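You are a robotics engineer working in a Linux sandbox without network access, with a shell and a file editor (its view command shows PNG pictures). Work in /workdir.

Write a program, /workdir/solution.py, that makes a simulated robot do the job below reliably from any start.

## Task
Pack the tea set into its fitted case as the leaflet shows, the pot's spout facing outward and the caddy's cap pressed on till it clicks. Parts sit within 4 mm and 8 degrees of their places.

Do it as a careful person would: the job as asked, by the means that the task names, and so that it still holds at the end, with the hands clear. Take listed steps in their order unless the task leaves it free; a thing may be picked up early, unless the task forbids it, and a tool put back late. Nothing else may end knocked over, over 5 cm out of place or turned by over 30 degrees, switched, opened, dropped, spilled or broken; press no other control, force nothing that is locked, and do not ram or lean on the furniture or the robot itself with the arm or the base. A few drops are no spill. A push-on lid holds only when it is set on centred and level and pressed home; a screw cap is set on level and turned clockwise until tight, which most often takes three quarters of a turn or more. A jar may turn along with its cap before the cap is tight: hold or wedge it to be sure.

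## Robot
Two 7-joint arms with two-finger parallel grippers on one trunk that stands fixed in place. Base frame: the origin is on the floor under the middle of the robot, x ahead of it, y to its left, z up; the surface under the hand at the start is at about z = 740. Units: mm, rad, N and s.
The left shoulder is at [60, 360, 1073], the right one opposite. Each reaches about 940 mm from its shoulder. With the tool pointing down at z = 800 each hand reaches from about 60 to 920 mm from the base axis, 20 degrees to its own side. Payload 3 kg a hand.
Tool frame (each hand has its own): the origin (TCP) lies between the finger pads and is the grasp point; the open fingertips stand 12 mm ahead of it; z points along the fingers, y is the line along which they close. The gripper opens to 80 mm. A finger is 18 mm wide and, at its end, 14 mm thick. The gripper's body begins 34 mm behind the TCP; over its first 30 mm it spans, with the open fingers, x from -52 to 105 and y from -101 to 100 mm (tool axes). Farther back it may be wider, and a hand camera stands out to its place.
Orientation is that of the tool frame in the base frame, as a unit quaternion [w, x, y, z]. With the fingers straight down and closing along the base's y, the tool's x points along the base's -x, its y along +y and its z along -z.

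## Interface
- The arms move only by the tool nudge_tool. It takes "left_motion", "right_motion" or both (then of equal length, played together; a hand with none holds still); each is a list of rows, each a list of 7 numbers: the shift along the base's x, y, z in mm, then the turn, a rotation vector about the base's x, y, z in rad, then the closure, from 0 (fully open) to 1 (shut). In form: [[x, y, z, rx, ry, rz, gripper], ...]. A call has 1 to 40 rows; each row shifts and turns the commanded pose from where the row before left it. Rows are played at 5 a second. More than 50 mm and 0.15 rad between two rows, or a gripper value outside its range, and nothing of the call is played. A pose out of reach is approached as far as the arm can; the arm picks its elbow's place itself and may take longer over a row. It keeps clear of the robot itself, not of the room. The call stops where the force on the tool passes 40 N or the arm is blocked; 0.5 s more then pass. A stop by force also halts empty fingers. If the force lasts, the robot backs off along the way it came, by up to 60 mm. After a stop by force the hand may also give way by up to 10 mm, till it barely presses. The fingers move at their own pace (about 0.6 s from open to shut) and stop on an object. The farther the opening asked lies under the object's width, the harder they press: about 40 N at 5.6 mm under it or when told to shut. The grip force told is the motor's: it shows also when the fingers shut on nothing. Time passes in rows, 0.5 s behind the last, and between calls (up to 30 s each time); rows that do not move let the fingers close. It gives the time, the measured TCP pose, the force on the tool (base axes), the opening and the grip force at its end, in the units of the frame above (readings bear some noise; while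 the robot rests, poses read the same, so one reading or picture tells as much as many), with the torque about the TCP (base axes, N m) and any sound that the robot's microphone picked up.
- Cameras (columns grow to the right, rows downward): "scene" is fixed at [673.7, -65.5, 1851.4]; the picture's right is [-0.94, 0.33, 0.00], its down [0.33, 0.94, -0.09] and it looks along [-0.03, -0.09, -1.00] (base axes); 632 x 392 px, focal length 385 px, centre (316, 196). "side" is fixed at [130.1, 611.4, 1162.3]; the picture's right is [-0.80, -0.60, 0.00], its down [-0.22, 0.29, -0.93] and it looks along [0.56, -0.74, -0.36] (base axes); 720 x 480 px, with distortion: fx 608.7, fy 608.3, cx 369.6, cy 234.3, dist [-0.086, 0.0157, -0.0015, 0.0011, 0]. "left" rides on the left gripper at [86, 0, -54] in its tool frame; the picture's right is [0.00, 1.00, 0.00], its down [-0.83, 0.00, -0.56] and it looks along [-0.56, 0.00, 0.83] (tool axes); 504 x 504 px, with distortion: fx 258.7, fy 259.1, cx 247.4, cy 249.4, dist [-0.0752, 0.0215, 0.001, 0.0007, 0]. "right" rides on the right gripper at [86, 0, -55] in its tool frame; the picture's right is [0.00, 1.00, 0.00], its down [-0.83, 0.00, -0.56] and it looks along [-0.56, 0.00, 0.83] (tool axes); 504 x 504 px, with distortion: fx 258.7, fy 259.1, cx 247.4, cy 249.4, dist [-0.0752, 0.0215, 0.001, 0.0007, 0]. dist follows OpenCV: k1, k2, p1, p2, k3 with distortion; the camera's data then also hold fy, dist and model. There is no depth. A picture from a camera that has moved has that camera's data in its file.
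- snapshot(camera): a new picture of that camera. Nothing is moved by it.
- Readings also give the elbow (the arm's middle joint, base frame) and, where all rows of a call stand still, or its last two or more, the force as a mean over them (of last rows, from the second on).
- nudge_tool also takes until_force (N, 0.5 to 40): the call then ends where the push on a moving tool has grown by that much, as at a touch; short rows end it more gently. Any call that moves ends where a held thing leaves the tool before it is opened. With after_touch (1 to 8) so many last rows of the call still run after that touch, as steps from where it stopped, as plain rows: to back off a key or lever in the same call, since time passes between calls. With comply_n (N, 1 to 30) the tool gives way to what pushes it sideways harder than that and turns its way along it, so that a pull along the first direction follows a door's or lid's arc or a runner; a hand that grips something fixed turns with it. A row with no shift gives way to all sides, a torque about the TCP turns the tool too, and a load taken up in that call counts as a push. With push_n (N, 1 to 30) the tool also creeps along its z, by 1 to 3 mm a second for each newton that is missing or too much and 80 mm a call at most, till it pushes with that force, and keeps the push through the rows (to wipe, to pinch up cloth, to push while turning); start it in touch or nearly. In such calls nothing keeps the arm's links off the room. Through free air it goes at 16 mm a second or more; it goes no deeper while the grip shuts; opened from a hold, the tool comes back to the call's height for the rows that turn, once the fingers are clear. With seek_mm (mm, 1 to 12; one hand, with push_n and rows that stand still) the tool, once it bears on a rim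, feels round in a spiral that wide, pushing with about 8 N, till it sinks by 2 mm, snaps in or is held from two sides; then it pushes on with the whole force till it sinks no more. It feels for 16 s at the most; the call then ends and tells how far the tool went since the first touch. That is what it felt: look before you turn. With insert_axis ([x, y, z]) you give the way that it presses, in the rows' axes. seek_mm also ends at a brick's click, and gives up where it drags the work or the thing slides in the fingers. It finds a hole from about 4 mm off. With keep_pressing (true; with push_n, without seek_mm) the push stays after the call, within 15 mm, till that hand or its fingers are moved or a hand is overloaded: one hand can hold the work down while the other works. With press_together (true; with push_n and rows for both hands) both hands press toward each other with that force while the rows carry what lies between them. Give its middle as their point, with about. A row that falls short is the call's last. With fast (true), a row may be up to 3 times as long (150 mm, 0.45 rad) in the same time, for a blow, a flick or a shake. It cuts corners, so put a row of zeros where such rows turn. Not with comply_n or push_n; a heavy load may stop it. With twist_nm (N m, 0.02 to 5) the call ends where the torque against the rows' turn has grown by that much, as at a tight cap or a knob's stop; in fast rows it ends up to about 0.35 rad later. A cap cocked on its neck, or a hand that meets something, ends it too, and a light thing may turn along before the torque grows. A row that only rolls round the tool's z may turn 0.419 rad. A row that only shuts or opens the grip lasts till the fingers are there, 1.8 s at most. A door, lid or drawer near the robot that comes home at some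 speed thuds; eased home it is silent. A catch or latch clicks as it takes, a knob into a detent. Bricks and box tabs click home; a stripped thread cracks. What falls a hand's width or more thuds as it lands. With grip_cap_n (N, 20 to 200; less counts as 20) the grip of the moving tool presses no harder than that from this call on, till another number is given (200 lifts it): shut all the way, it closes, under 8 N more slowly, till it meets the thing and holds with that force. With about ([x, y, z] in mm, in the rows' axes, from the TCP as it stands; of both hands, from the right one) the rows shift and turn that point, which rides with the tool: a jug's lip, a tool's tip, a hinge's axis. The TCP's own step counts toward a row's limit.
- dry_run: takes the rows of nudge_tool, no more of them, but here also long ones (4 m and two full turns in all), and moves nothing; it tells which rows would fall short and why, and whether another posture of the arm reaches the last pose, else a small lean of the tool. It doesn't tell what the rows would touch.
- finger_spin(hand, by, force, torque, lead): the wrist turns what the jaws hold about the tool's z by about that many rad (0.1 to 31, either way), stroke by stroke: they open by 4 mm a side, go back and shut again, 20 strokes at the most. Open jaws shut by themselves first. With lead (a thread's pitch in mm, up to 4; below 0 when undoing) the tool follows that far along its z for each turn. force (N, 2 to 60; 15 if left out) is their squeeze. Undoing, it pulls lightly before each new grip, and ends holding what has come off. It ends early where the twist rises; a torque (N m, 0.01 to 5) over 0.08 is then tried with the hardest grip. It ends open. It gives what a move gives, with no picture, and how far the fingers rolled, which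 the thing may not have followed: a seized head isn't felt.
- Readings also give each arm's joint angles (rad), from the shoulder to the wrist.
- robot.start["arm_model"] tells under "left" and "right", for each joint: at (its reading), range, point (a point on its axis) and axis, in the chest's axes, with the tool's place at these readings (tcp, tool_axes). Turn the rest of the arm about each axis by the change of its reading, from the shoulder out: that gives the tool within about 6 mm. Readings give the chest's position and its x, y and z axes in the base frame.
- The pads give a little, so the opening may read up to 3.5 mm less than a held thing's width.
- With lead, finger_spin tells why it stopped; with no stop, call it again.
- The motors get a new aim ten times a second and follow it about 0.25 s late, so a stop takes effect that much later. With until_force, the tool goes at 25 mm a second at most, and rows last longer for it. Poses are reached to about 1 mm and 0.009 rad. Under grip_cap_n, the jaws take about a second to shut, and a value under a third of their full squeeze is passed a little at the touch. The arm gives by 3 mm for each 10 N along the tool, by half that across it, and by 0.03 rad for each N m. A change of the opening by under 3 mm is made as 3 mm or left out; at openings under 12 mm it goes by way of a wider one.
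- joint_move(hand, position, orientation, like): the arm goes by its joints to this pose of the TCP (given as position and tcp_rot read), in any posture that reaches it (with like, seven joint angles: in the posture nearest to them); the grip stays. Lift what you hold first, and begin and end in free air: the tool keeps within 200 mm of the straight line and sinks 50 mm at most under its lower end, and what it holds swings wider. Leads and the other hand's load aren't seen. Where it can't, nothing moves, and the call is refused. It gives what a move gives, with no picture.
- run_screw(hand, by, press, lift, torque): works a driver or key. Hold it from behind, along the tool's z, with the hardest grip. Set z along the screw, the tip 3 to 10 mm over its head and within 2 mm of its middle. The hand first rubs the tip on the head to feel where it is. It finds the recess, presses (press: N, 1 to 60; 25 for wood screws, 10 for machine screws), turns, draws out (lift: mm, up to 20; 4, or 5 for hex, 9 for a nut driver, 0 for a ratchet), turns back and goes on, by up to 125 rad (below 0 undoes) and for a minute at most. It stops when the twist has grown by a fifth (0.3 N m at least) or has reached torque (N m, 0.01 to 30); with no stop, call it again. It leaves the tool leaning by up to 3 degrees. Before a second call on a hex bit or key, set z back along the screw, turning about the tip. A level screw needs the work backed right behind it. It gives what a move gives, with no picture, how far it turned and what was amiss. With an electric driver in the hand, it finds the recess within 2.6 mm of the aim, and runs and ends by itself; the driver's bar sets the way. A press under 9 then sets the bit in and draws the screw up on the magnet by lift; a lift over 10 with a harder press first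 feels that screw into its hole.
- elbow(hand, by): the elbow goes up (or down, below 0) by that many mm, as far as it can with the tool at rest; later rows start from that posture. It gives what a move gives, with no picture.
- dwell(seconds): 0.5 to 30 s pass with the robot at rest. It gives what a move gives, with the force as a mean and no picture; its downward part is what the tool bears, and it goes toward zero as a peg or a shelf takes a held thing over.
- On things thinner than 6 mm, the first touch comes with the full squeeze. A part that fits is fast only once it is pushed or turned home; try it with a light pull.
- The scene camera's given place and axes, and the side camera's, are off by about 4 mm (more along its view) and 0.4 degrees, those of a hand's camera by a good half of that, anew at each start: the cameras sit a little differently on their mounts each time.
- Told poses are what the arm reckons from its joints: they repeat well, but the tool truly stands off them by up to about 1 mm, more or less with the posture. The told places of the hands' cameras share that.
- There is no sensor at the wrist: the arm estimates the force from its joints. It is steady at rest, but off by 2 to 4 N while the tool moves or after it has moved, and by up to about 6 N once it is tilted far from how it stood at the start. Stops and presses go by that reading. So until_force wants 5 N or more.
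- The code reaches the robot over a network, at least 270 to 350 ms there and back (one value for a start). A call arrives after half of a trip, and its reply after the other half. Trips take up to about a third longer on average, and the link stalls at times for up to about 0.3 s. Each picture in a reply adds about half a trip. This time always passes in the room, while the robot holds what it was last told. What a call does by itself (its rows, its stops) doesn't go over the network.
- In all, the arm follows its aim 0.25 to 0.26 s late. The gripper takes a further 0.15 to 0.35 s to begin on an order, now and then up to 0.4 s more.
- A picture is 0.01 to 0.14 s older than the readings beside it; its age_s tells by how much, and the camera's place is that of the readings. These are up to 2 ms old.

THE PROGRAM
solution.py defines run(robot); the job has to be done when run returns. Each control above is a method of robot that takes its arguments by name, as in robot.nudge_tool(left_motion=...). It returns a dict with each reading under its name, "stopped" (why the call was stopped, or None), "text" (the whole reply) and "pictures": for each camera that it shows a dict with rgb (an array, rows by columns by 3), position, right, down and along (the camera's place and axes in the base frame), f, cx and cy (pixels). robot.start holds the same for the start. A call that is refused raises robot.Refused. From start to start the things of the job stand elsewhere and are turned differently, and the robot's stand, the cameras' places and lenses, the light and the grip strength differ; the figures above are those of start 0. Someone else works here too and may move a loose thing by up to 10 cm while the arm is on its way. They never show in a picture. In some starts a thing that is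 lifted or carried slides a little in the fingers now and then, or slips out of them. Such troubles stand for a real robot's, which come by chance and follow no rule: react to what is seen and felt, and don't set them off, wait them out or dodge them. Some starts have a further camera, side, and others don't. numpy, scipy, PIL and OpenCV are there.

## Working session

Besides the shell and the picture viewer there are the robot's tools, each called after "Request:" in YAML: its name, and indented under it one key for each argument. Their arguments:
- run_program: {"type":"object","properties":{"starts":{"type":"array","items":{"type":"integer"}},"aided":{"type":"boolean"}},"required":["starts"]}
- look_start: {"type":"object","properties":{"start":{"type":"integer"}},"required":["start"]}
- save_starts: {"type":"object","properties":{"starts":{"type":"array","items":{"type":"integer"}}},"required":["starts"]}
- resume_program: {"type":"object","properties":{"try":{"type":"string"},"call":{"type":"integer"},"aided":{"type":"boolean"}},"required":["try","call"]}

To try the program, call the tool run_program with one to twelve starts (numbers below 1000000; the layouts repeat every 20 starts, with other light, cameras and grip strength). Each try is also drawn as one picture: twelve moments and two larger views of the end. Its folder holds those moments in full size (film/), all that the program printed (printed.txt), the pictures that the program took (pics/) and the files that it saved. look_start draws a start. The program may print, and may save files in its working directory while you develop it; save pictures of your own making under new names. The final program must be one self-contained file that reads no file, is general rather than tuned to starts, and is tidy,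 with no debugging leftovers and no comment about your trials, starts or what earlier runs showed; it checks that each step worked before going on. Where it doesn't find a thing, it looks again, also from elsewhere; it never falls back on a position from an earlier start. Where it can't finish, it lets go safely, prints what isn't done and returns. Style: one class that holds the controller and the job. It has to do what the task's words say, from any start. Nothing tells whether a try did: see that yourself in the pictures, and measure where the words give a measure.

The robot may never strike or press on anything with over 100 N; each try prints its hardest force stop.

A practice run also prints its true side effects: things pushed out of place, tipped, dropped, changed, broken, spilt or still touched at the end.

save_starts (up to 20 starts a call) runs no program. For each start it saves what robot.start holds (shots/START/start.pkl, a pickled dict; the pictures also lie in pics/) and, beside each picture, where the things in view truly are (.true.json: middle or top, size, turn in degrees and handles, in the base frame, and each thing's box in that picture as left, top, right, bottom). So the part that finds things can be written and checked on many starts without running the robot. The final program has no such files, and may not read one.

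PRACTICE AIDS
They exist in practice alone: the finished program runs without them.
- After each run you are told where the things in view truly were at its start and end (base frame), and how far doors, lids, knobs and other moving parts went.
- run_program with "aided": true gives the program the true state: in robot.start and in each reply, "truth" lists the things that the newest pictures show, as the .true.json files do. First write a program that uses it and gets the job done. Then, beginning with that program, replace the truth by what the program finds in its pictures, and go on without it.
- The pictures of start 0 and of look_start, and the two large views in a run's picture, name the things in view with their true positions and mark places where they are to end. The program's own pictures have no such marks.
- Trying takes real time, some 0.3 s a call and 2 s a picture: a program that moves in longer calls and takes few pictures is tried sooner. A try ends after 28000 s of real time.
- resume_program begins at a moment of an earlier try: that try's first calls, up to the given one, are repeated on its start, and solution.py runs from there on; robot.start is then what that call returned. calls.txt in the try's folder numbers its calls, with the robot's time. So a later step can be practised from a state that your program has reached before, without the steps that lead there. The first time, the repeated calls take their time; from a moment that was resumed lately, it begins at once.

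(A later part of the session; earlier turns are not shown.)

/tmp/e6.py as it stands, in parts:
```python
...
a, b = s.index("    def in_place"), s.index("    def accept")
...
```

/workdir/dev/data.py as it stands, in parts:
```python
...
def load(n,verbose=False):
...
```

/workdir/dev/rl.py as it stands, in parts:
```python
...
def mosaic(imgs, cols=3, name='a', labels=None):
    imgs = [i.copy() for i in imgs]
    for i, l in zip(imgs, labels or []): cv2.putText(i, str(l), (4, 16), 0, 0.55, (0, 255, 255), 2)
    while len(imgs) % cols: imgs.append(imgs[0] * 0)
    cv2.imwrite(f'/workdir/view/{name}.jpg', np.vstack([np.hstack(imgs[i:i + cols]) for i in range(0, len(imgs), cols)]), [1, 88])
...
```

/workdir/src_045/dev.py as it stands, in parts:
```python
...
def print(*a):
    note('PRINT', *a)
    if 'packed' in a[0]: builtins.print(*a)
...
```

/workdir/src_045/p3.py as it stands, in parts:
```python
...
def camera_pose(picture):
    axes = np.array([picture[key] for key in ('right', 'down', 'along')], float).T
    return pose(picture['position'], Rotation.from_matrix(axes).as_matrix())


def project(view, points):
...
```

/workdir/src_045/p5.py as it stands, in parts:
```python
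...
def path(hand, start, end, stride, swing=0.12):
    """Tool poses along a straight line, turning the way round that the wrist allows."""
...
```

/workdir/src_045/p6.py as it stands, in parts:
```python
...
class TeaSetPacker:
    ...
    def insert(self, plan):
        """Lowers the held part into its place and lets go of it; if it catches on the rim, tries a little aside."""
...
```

View /workdir/view/a.jpg

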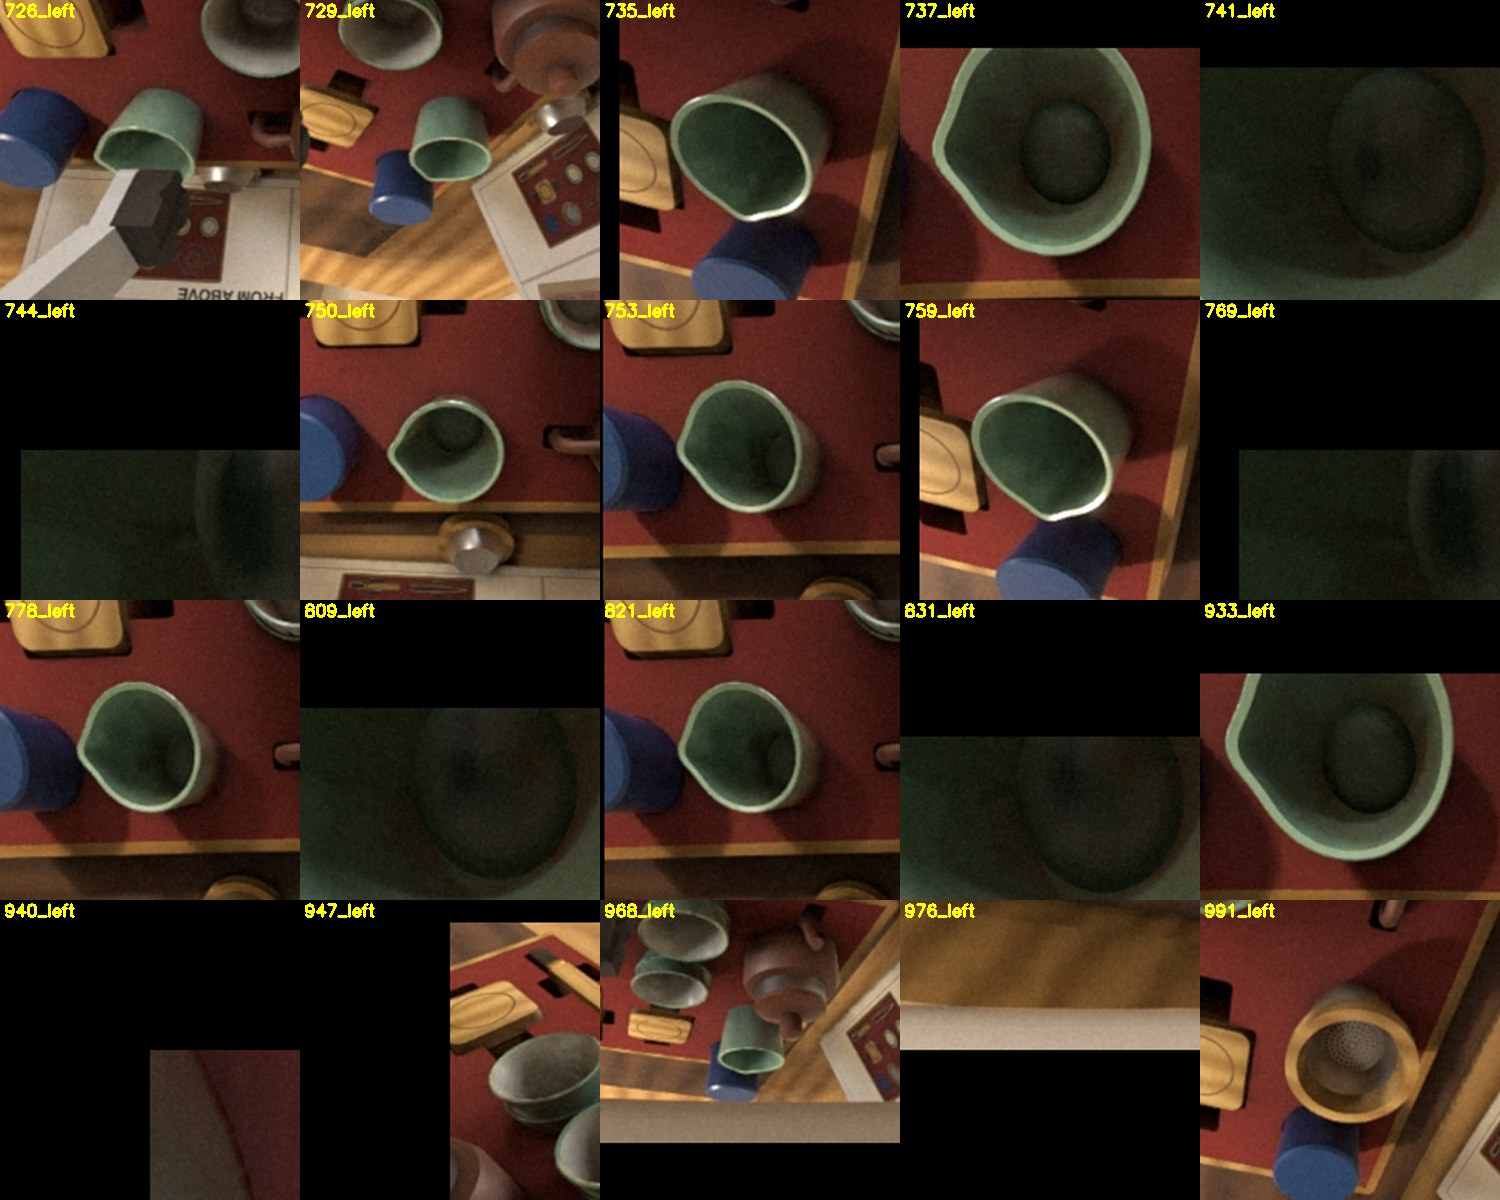

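```bash
cd /workdir; cat dev/sv.py; grep -c "no longer sits" runs/04[1-3]*/log.txt | grep -v ":0"
```

```text
import sys
from rl import *
for run in sys.argv[1:]:
    S = shots(run); print('==', run); last = None; lastt = 0
    for i, s in enumerate(S):
        T = [(t['centre'], t['tilt'], t['yaw']) for t in s['truth'] or [] if t['name'].endswith('sieve')]
        J = [(t['centre'], t['tilt'], t['yaw']) for t in s['truth'] or [] if t['name'].endswith('jug')]
        if T and s['packed'] >= 3:
            if last is None or np.linalg.norm(np.subtract(T[0][0], last[0])) > 1.5 or abs(T[0][2] - last[2]) > 3 or abs(T[0][1] - last[1]) > 1:
                print('  #%d t%.0f (prev seen %.0f) packed %d %s load %s' % (i, s['t'], lastt, s['packed'], s['hand'], s['load'] and s['load'][0]), T[0], 'jug', J and J[0]); last = T[0]
            lastt = s['t']
runs/041_start133/log.txt:1
runs/042_start144/log.txt:1
runs/042_start146/log.txt:2
runs/042_start153/log.txt:1
runs/043_start167/log.txt:1
runs/043_start179/log.txt:1
```

```bash
cd /workdir; cat > dev/pv.py <<'EOF'
import sys, json, glob, os; sys.path.insert(0, '/workdir/dev')
from rl import *
def pics(run):
    out = []
    for f in sorted(glob.glob(f'/workdir/runs/{run}/pics/*_*.json'), key=lambda f: int(os.path.basename(f).split('_')[0])):
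        n = os.path.basename(f)[:-5]
        if n.endswith(('left', 'right')) and not n.startswith('000'): out.append((n, json.load(open(f))))
    calls = [l.split() for l in open(f'/workdir/runs/{run}/calls.txt') if 'snapshot' in l]
    assert len(calls) == len(out), (len(calls), len(out))
    return [Record(name=n, j=j, call=int(c[0]), t=float(c[1]), run=run) for (n, j), c in zip(out, calls)]
def cam(p):
    j = p.j; return Record(camera=camera_pose(j), focal=np.array([j['f'], j.get('fy', j['f'])]), centre=np.array([j['cx'], j['cy']]), dist=np.array(j['dist']))
def img(p): return cv2.imread(f'/workdir/runs/{p.run}/pics/{p.name}.png')
def crop(p, point, mm=55, size=150):
    v = cam(p); point = np.array(point, float); c = project(v, point); d = (point - v.camera[:3, 3]) @ v.camera[:3, 2]
    if d < 50 or c.min() < 10 or c.max() > 494: return None
    h = int(259 * mm / d); c = np.rint(c).astype(int); b = cv2.copyMakeBorder(img(p), h, h, h, h, 0)
    return cv2.resize(b[c[1]:c[1] + 2 * h, c[0]:c[0] + 2 * h], (size, size), interpolation=cv2.INTER_CUBIC)
EOF
python3 - <<'EOF'
import sys; sys.path.insert(0,'/workdir/dev')
from pv import *
P_=pics('045_start221'); ims=[]; ls=[]
for p in P_:
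    if 330<p.t<1260:
        c=crop(p,(625,23,815))
        if c is not None: ims.append(c); ls.append('%d'%p.t)
print(len(ims)); mosaic(ims,11,'a',ls)
EOF
```

```text
84
```

View /workdir/view/a.jpg

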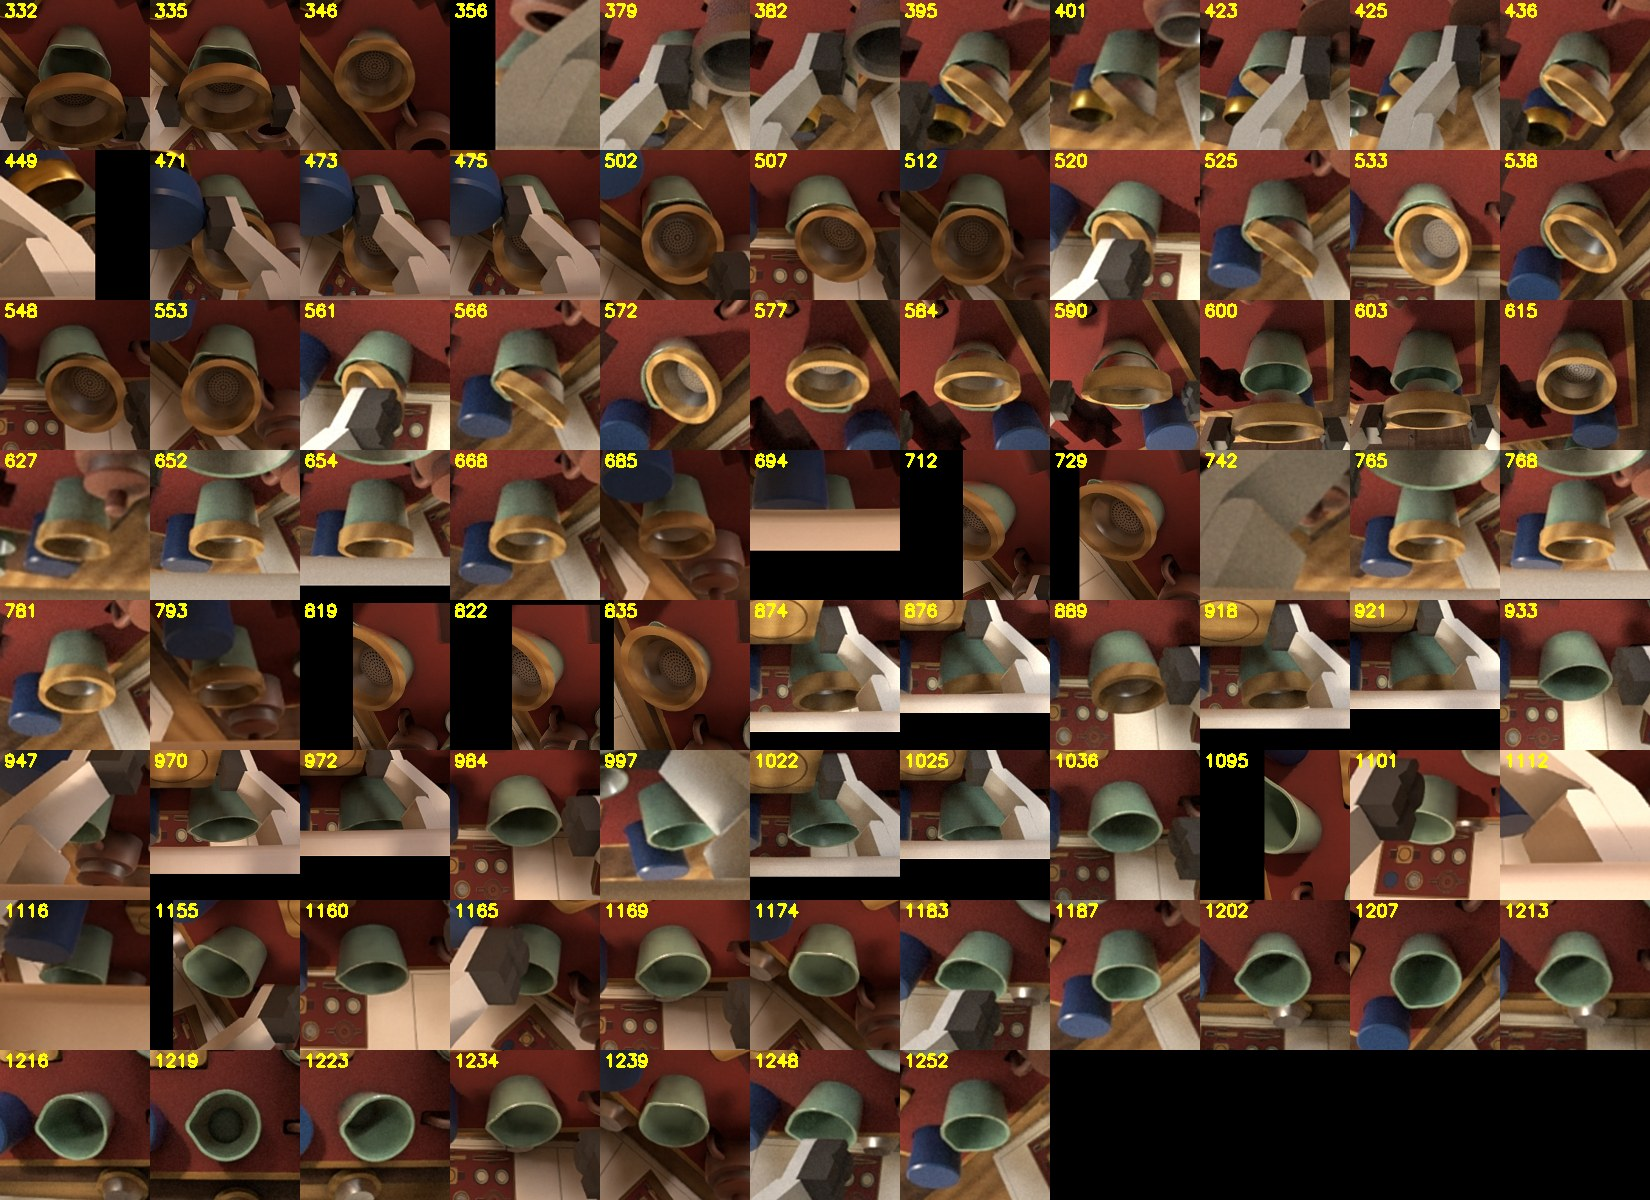

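```bash
cd /workdir; sed -n 868,900p runs/045_start221/calls.txt | tr '\n' ';'; python3 - <<'EOF'
import sys; sys.path.insert(0,'/workdir/dev')
from pv import *
P_=pics('045_start221'); ims=[]; ls=[]
for p in P_:
    if 1660<p.t<1760:
        ims.append(img(p)[::1]); ls.append('%d c%d'%(p.t,p.call)); print(p.call,p.t,p.j['position'],p.j['along'],p.j['right'])
mosaic([cv2.resize(i,(380,380)) for i in ims],4,'b',ls)
ims=[]; ls=[]
for run,pt in (('045_start213',(625,-128,815)),('045_start214',(625,-128,815)),('045_start216',(675,-28,815))):
    n=0
    for p in pics(run):
        if 330<p.t<1200:
            c=crop(p,pt,size=110)
            if c is not None: ims.append(c); ls.append('%d'%p.t)
    while len(ims)%16: ims.append(ims[0]*0); ls.append('')
print(len(ims)); mosaic(ims,16,'a',ls)
EOF
```

```text
868 1655.9 s nudge_tool;869 1656.3 s dry_run;870 1660.3 s nudge_tool;871 1663.1 s nudge_tool;872 1663.5 s snapshot;873 1672.3 s dry_run;874 1674.8 s nudge_tool;875 1679.4 s nudge_tool;876 1679.8 s snapshot;877 1681.4 s nudge_tool;878 1685.1 s nudge_tool;879 1685.4 s snapshot;880 1687.5 s nudge_tool;881 1688.7 s nudge_tool;882 1690.5 s nudge_tool;883 1697.8 s nudge_tool;884 1699.0 s nudge_tool;885 1706.5 s nudge_tool;886 1706.8 s snapshot;887 1709.1 s nudge_tool;888 1711.9 s nudge_tool;889 1713.8 s nudge_tool;890 1714.8 s nudge_tool;891 1717.4 s nudge_tool;892 1717.7 s dry_run;893 1723.8 s nudge_tool;894 1724.1 s snapshot;895 1724.6 s dry_run;896 1727.0 s nudge_tool;897 1727.3 s snapshot;898 1727.8 s dry_run;899 1730.3 s nudge_tool;900 1730.6 s snapshot;872 1663.5 [633.7, 38.8, 934.2] [0.5647, 0.0084, -0.8253] [-0.0167, 0.9999, -0.0013]
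876 1679.8 [635.9, 62.5, 852.9] [0.5419, -0.1428, -0.8283] [0.2535, 0.9673, -0.0009]
879 1685.4 [636.8, 60.4, 820.1] [0.5431, -0.1311, -0.8295] [0.2458, 0.9693, 0.0078]
886 1706.8 [585.4, 291.0, 907.8] [-0.3119, -0.3083, -0.8987] [-0.7055, 0.7087, 0.0017]
894 1724.1 [427.9, 284.7, 995.9] [0.4691, -0.0011, -0.8832] [0.0026, 1.0, 0.0001]
897 1727.3 [520.4, 368.7, 997.3] [0.3399, -0.0, -0.9405] [-0.0028, 1.0, -0.001]
900 1730.6 [578.8, 282.5, 996.7] [0.211, 0.0033, -0.9775] [0.0021, 1.0, 0.0038]
903 1733.9 [519.8, 199.8, 997.5] [0.3359, -0.0048, -0.9419] [0.0036, 1.0, -0.0038]
907 1744.3 [553.2, 358.1, 928.0] [0.1499, -0.5394, -0.8286] [0.9613, 0.2755, -0.0053]
911 1752.1 [555.0, 357.8, 857.3] [0.1509, -0.5417, -0.8269] [0.9638, 0.2669, 0.001]
914 1757.3 [554.4, 358.0, 828.8] [0.1502, -0.5413, -0.8273] [0.9639, 0.2665, 0.0006]
224
```

View /workdir/view/a.jpg

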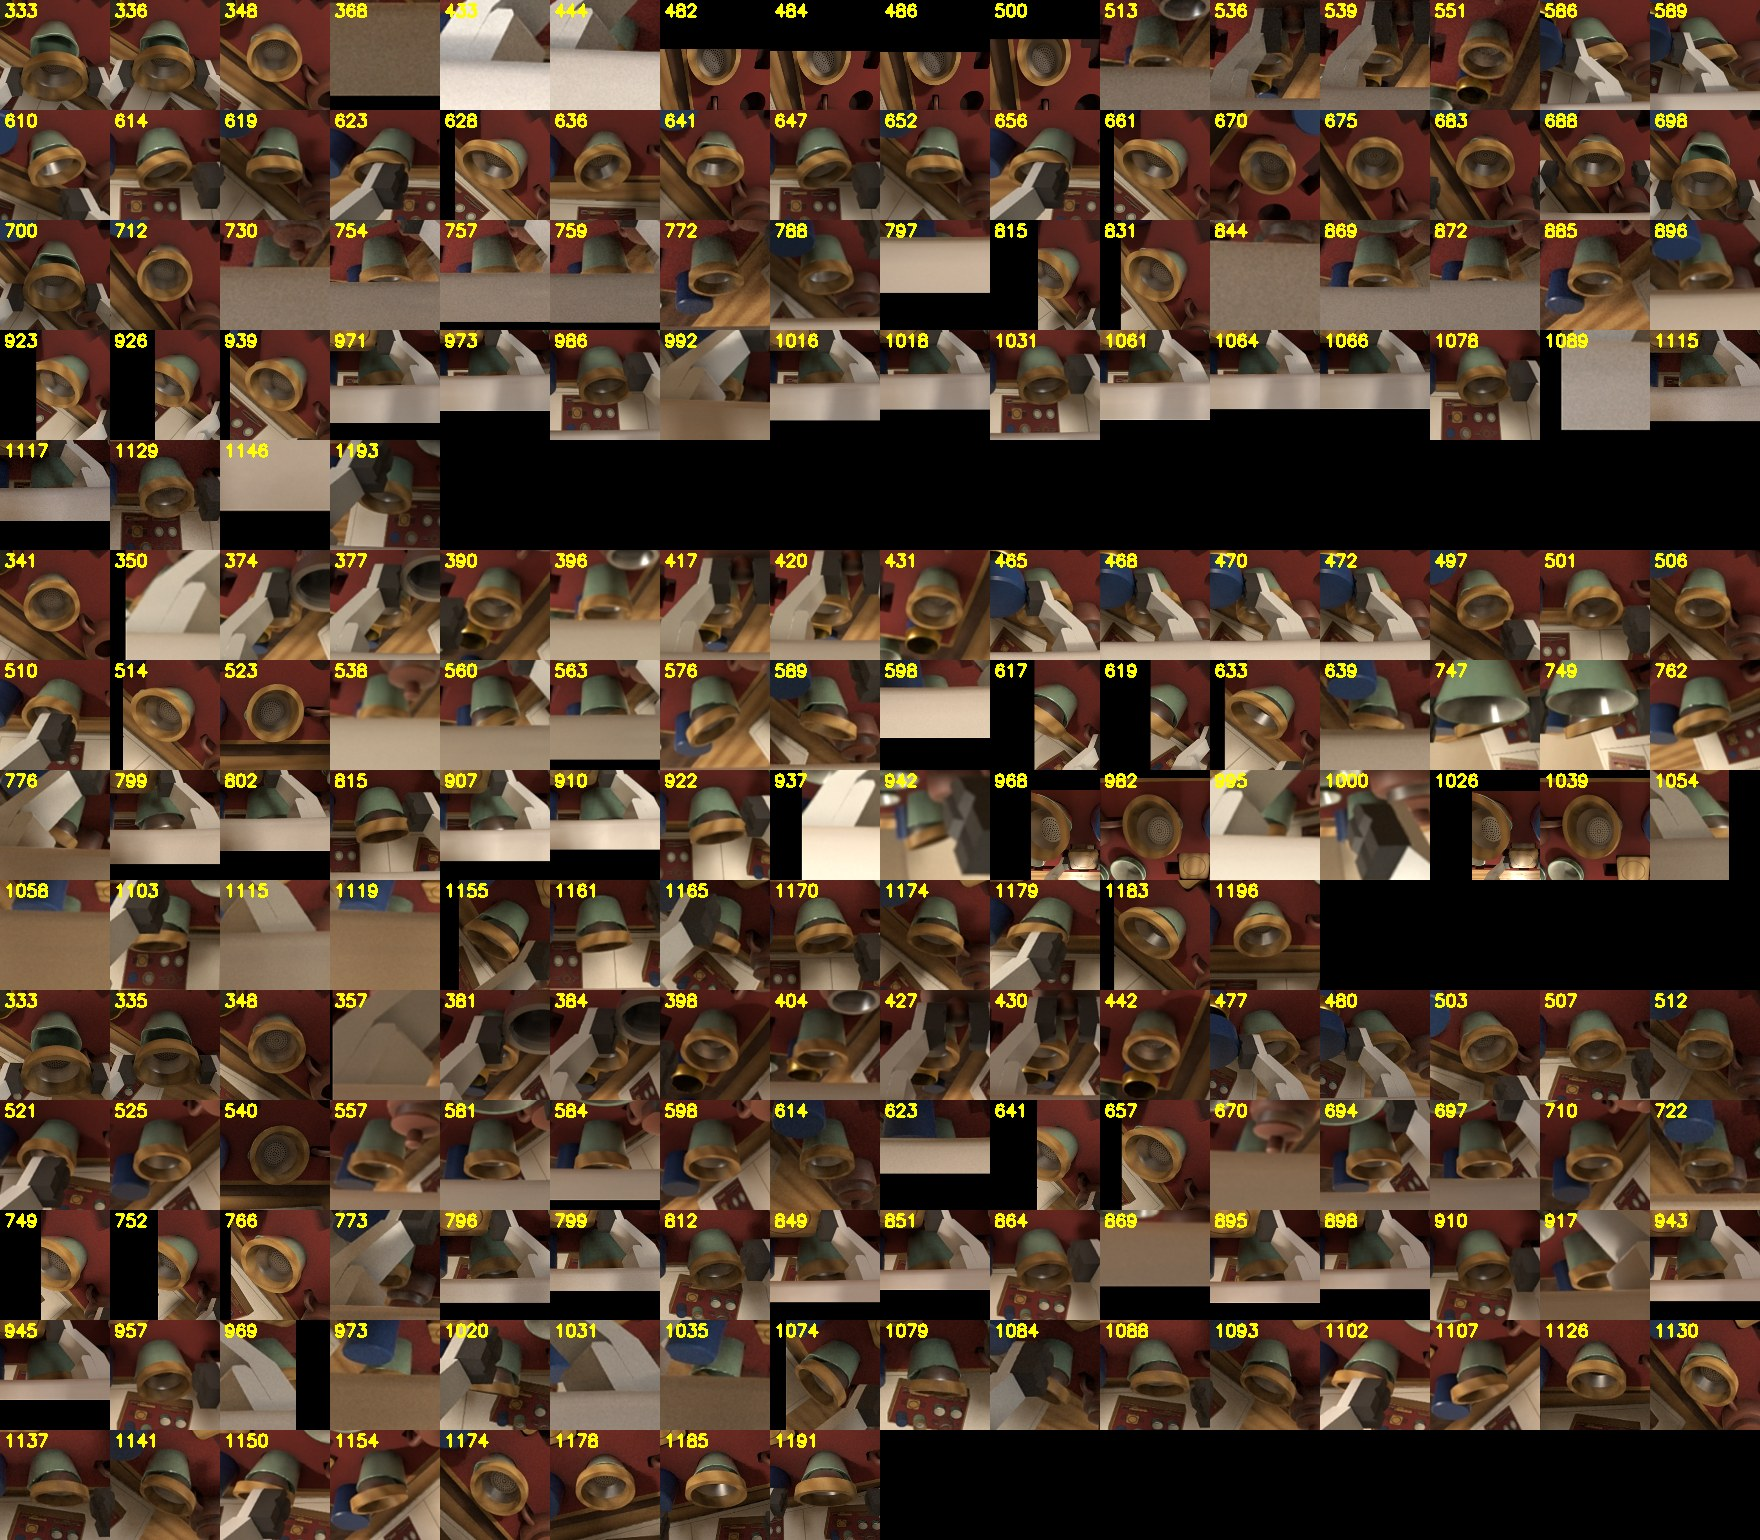

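View /workdir/view/b.jpg

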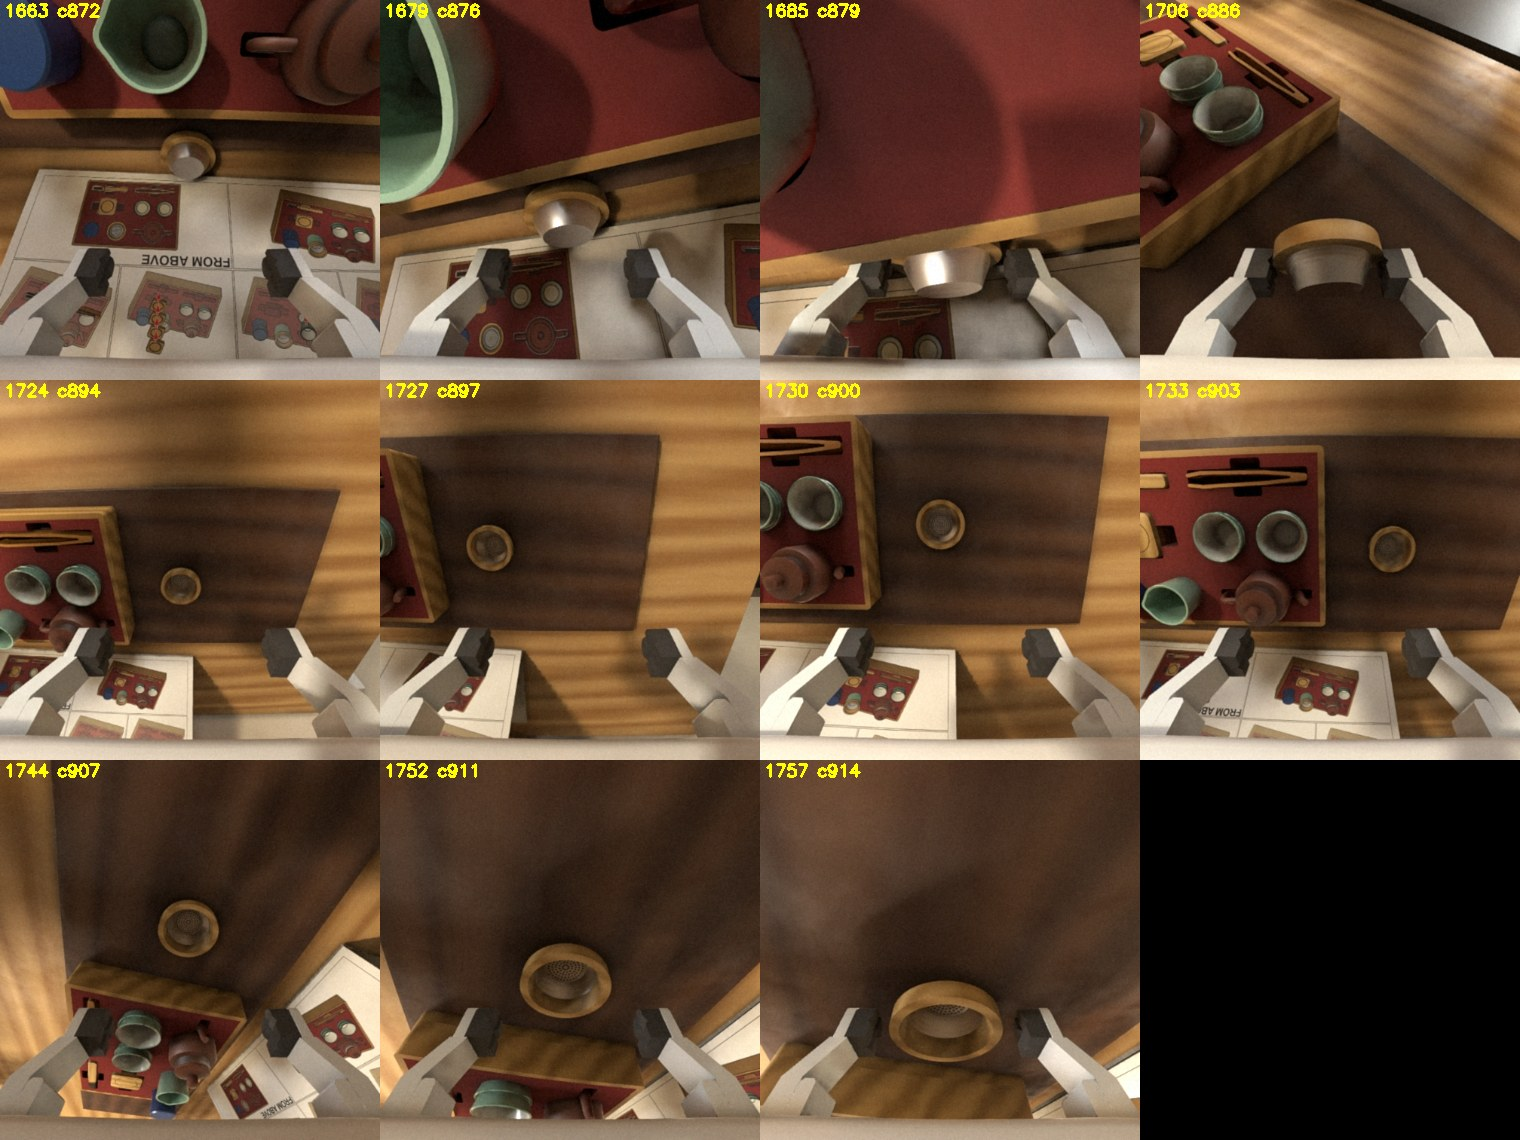

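```bash
cd /workdir; sed -n 755,790p runs/045_start221/calls.txt | tr '\n' ';'; python3 - <<'EOF'
import sys; sys.path.insert(0,'/workdir/dev')
from pv import *
for p in pics('045_start221'):
    if 1190<p.t<1530: print(p.call,p.t,p.name,p.j['position'],np.round(p.j['along'],2).tolist(),np.round(p.j['right'],2).tolist())
EOF
```

```text
755 1461.7 s nudge_tool;756 1462.9 s nudge_tool;757 1465.0 s nudge_tool;758 1465.3 s dry_run;759 1468.6 s nudge_tool;760 1468.9 s snapshot;761 1469.4 s dry_run;762 1471.8 s nudge_tool;763 1472.1 s snapshot;764 1472.6 s dry_run;765 1482.4 s dry_run;766 1484.5 s nudge_tool;767 1487.3 s nudge_tool;768 1487.6 s snapshot;769 1495.9 s dry_run;770 1498.2 s nudge_tool;771 1502.2 s nudge_tool;772 1502.5 s snapshot;773 1504.2 s nudge_tool;774 1507.6 s nudge_tool;775 1507.9 s snapshot;776 1509.8 s nudge_tool;777 1511.0 s nudge_tool;778 1513.0 s nudge_tool;779 1513.4 s dry_run;780 1516.6 s nudge_tool;781 1516.9 s dry_run;782 1519.9 s nudge_tool;783 1520.2 s snapshot;784 1520.8 s dry_run;785 1523.6 s nudge_tool;786 1523.9 s snapshot;787 1524.5 s dry_run;788 1526.9 s nudge_tool;789 1527.2 s snapshot;790 1527.7 s dry_run;645 1202.7 700_left [515.1, 22.7, 965.8] [0.58, -0.01, -0.81] [0.0, 1.0, -0.01]
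648 1207.1 703_left [568.3, 118.2, 966.5] [0.3, -0.5, -0.81] [0.86, 0.51, 0.0]
651 1213.3 706_left [475.5, 22.0, 995.4] [0.48, -0.0, -0.88] [0.0, 1.0, -0.0]
654 1216.6 709_left [565.3, 108.4, 997.9] [0.34, -0.0, -0.94] [0.0, 1.0, 0.0]
657 1219.9 712_left [624.7, 22.3, 996.9] [0.21, -0.0, -0.98] [-0.0, 1.0, -0.0]
660 1223.1 715_left [565.8, -61.5, 996.7] [0.34, -0.0, -0.94] [0.01, 1.0, -0.0]
664 1234.9 719_right [463.1, -18.5, 948.2] [0.59, -0.01, -0.81] [0.01, 1.0, -0.0]
667 1239.4 722_right [518.5, -115.1, 947.9] [0.29, 0.51, -0.81] [-0.87, 0.5, -0.0]
671 1248.0 726_left [463.1, 121.0, 948.0] [0.59, -0.0, -0.81] [0.0, 1.0, -0.0]
674 1252.4 729_left [517.7, 216.6, 947.5] [0.29, -0.52, -0.81] [0.87, 0.5, -0.0]
679 1273.1 735_left [685.4, 116.9, 936.8] [0.19, -0.53, -0.83] [0.94, 0.34, -0.0]
681 1277.7 737_left [629.0, 35.9, 935.7] [0.56, -0.01, -0.83] [0.01, 1.0, -0.0]
685 1292.4 741_left [628.9, 36.2, 867.4] [0.56, -0.0, -0.83] [0.01, 1.0, 0.0]
688 1297.8 744_left [629.3, 32.9, 836.4] [0.57, 0.02, -0.82] [-0.02, 1.0, 0.01]
694 1306.9 750_left [565.3, 35.6, 994.1] [0.47, 0.0, -0.88] [-0.0, 1.0, 0.0]
697 1310.1 753_left [655.4, 120.3, 996.4] [0.34, -0.0, -0.94] [-0.0, 1.0, -0.0]
703 1328.0 759_left [688.0, 116.1, 936.7] [0.17, -0.53, -0.83] [0.95, 0.32, -0.0]
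705 1332.6 761_left [629.1, 36.3, 935.8] [0.56, -0.02, -0.83] [0.03, 1.0, 0.0]
709 1347.0 766_left [629.9, 35.2, 866.2] [0.56, -0.01, -0.83] [0.01, 1.0, -0.01]
712 1352.2 769_left [629.7, 34.1, 836.9] [0.56, 0.01, -0.83] [-0.01, 1.0, 0.0]
718 1360.7 775_left [564.6, 34.3, 996.7] [0.47, 0.0, -0.88] [-0.0, 1.0, 0.0]
721 1364.0 778_left [654.0, 119.7, 996.9] [0.34, -0.01, -0.94] [0.0, 1.0, -0.0]
726 1384.8 783_left [640.5, 75.2, 934.2] [0.5, -0.25, -0.83] [0.45, 0.89, -0.0]
730 1400.9 787_left [631.6, 32.9, 864.0] [0.56, 0.03, -0.83] [-0.05, 1.0, -0.0]
733 1406.2 790_left [633.6, 33.5, 838.2] [0.53, 0.03, -0.85] [-0.04, 1.0, 0.01]
739 1415.2 797_left [565.2, 37.9, 992.8] [0.47, -0.01, -0.88] [0.01, 1.0, -0.01]
742 1418.5 800_left [655.9, 121.2, 996.9] [0.34, 0.0, -0.94] [-0.0, 1.0, 0.01]
747 1440.0 805_left [632.2, 36.3, 935.0] [0.56, -0.0, -0.83] [0.0, 1.0, 0.0]
751 1454.6 809_left [631.7, 32.9, 865.5] [0.56, 0.02, -0.83] [-0.04, 1.0, 0.0]
754 1459.8 812_left [632.1, 29.2, 835.8] [0.56, 0.06, -0.83] [-0.07, 1.0, 0.02]
760 1468.9 818_left [564.2, 35.2, 993.1] [0.47, 0.0, -0.88] [-0.0, 1.0, 0.0]
763 1472.1 821_left [656.6, 121.2, 997.8] [0.34, -0.0, -0.94] [0.0, 1.0, -0.0]
768 1487.6 827_left [634.6, 37.9, 934.8] [0.56, 0.02, -0.83] [-0.04, 1.0, 0.0]
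772 1502.5 831_left [633.3, 34.0, 865.8] [0.56, 0.05, -0.83] [-0.08, 1.0, 0.0]
775 1507.9 834_left [634.2, 32.8, 834.6] [0.56, 0.05, -0.83] [-0.08, 1.0, 0.01]
783 1520.2 842_left [562.4, 279.7, 1023.6] [0.39, 0.0, -0.92] [0.0, 1.0, 0.0]
786 1523.9 845_left [563.6, 481.0, 1022.9] [0.39, -0.0, -0.92] [-0.0, 1.0, -0.01]
789 1527.2 848_left [462.8, 479.7, 1022.2] [0.4, 0.0, -0.92] [0.0, 1.0, 0.0]
```

```bash
cd /workdir; python3 - <<'EOF'
import sys; sys.path.insert(0,'/workdir/dev')
from pv import *
ims=[]; ls=[]
for p in pics('045_start221'):
    if p.call in (651,654,657,660,679,681,685,688,694,697,712,775): ims.append(cv2.resize(img(p),(400,400))); ls.append('%d c%d'%(p.t,p.call))
mosaic(ims,4,'b',ls)
EOF
```

```text
(no output)
```

View /workdir/view/b.jpg

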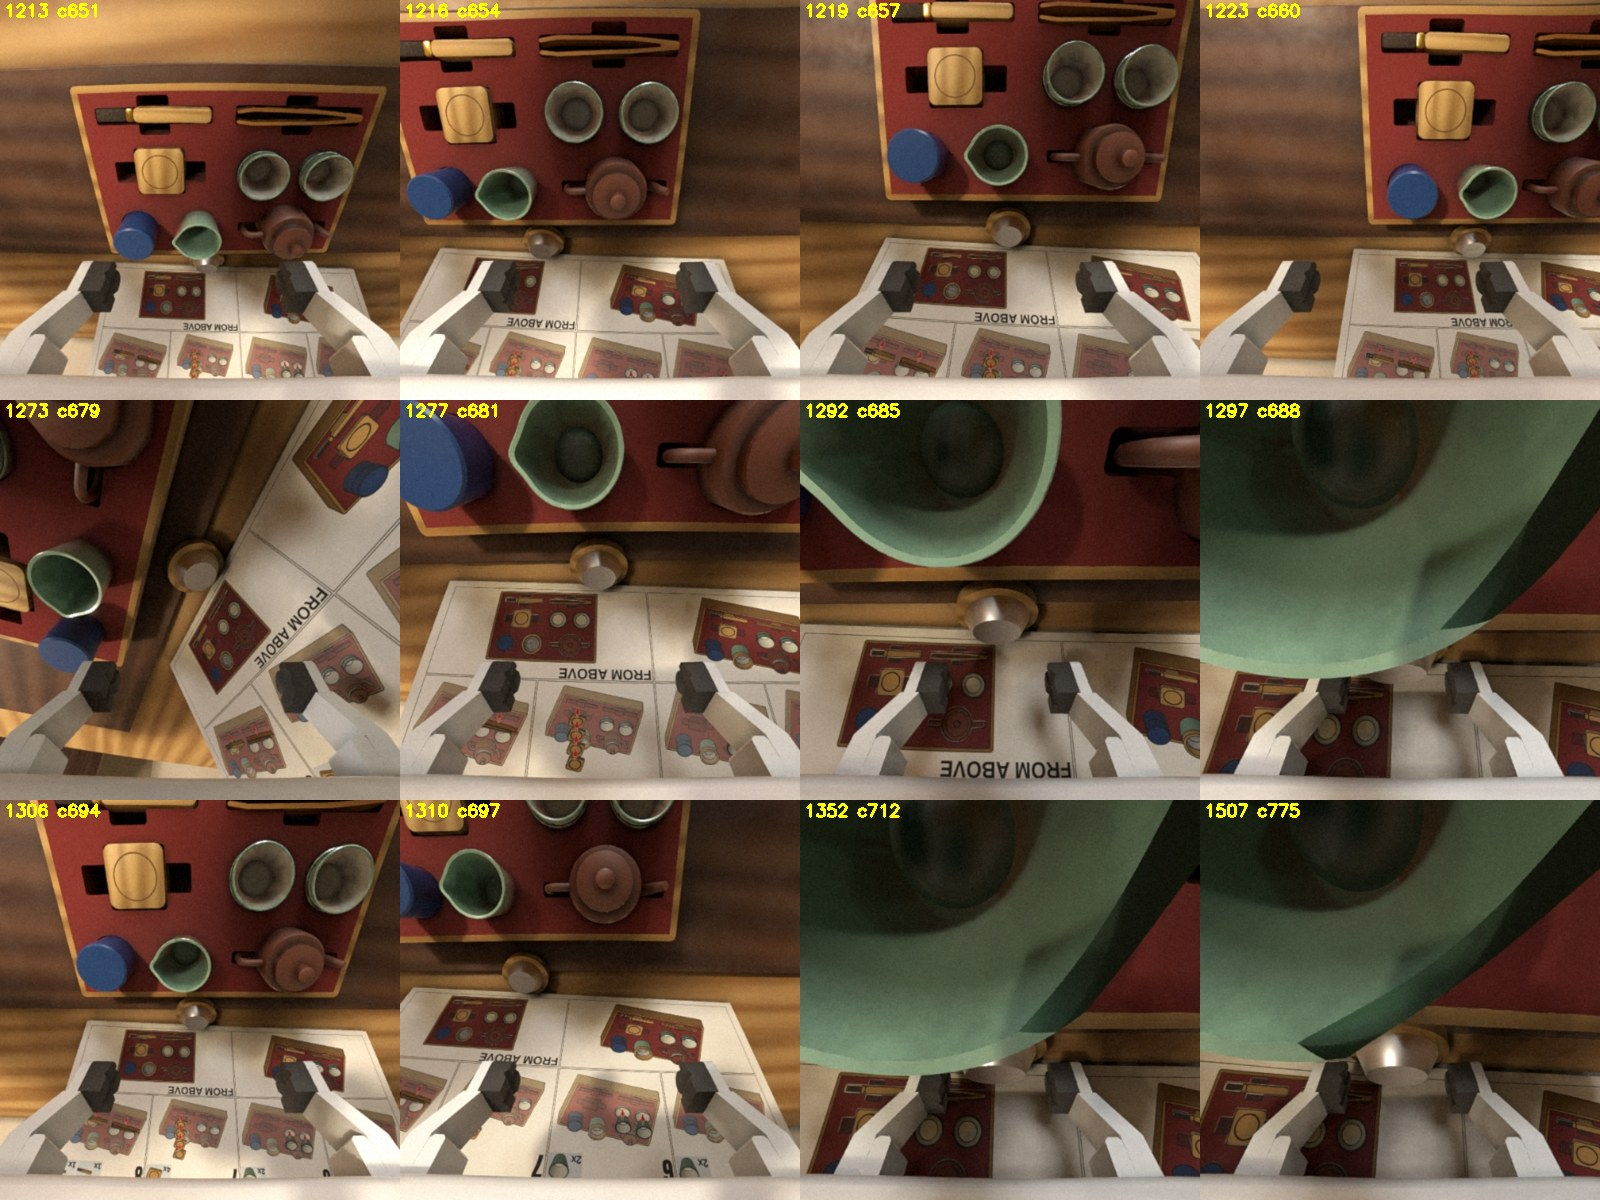

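```bash
cd /workdir; cat > solution.py <<'EOF'
def run(robot):
    print(robot.start['text'][:1500])
    for c in ('left', 'scene'):
        robot.snapshot(camera=c)
EOF
```

```text
(no output)
```

Request:
resume_program:
  try: "045_start221"
  call: 780

```text
start 221: the program ran to its end; ended at 1518 s after 2 calls; force stops 1, the hardest at 50 N; side effects: none; picture: runs/046_start221/film.png
truly, at the start (base frame, mm): small clay pot middle [660.0, 295.0, 775.0], turned -82.0 degrees; steel infuser middle [692.0, 448.0, 768.0], turned -95.0 degrees; clay pot lid middle [578.0, 250.0, 761.0], turned -90.0 degrees; pale green serving jug middle [665.0, -155.0, 778.0], turned -90.0 degrees; bamboo sieve middle [580.0, -364.0, 760.0], turned 3.0 degrees; blue tea caddy middle [662.0, -349.0, 779.0], turned 147.0 degrees; pale green tasting cup middle [575.0, 340.0, 767.0], turned -90.0 degrees; pale green tasting cup middle [610.0, 421.0, 767.0], turned -176.0 degrees; pale green tasting cup middle [580.0, -155.0, 767.0], turned -90.0 degrees; pale green tasting cup middle [585.0, -240.0, 767.0], turned -90.0 degrees; square bamboo saucer middle [495.0, 255.0, 753.0], turned -96.0 degrees; square bamboo saucer middle [490.0, 340.0, 753.0], turned -92.0 degrees; square bamboo saucer middle [497.0, 449.0, 753.0], turned -166.0 degrees; square bamboo saucer middle [495.0, -155.0, 753.0], turned -84.0 degrees; bamboo tongs middle [367.0, -333.0, 747.0], turned -107.0 degrees; bamboo pot brush middle [472.0, -280.0, 756.0], turned -90.0 degrees
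truly, at the end (base frame, mm): small clay pot middle [625.0, 125.0, 785.0], turned -89.0 degrees; steel infuser middle [625.0, 125.0, 800.0], turned -97.0 degrees; clay pot lid middle [625.0, 125.0, 824.0], turned -94.0 degrees; pale green serving jug middle [625.0, 22.0, 788.0], turned -90.0 degrees; bamboo sieve middle [719.0, 40.0, 758.0], turned -119.0 degrees; blue tea caddy middle [625.0, -49.0, 789.0], turned 148.0 degrees; pale green tasting cup middle [554.0, 153.0, 777.0], turned -80.0 degrees; pale green tasting cup middle [555.0, 153.0, 787.0], turned 170.0 degrees; pale green tasting cup middle [554.0, 87.0, 777.0], turned -91.0 degrees; pale green tasting cup middle [554.0, 88.0, 787.0], turned -88.0 degrees; square bamboo saucer middle [553.0, -18.0, 787.0], turned 0.0 degrees; square bamboo saucer middle [553.0, -19.0, 771.0], turned -90.0 degrees; square bamboo saucer middle [553.0, -18.0, 763.0], turned -180.0 degrees; square bamboo saucer middle [553.0, -18.0, 779.0], turned 180.0 degrees; bamboo tongs middle [498.0, 118.0, 782.0], turned -90.0 degrees; bamboo pot brush middle [497.0, -20.0, 782.0], turned -91.0 degrees
time_s: 1516.6
left_position: [644.8, 40.8, 926.0]
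left_tcp_rot: [-0.056, 0.002, 0.998, 0.001]
left_wrist_force: [-0.6, 0.0, 0.4]
left_mean force: [-0.8, 0.5, 0.39]
left_torque: [0.03, -0.06, -0.04]
left_finger_gap: 80.0
left_gripper_force: 0.0
left_joint angles: [0.466, 0.565, 0.026, 1.623, 0.042, 1.054, 0.463]
left_elbow: [271.9, 251.0, 1295.9]
right_position: [399.1, -439.7, 1080.0]
right_tcp_rot: [0.0, -0.004, 1.0, 0.003]
right_wrist_force: [-0.6, -1.7, 2.7]
right_mean force: [-0.8, -1.42, 2.49]
right_torque: [0.3, 0.12, -0.08]
right_finger_gap: 80.0
right_gripper_force: 0.0
right_joint angles: [2.19, 0.792, -2.513, 2.625, 0.463, 1.243, -0.648]
right_elbow: [-4.0, -186.7, 1342.0]
left joints allow a turn about the tool's z of: [4.538, -1.745]
chest position: [0.1, 0.0, 1073.0]
chest axes: [[1.0, 0.0, 0.0], [0.0, 1.0, 0.0], [0.0, 0.0, 1.0]]
stops so far: 1, the hardest at 50 N
```

```bash
cd /workdir; cp final_045.py solution.py; ls -d runs/046*; ls runs/046*/pics | tail -8
```

```text
runs/046_start221
841_left.json
841_left.png
842_scene.json
842_scene.png
```

```bash
cd /workdir; cat > solution.py <<'EOF'
def run(robot):
    print('\n'.join(l for l in robot.start['text'].splitlines() if not l.startswith(('right_', 'chest'))))
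EOF
```

```text
(no output)
```

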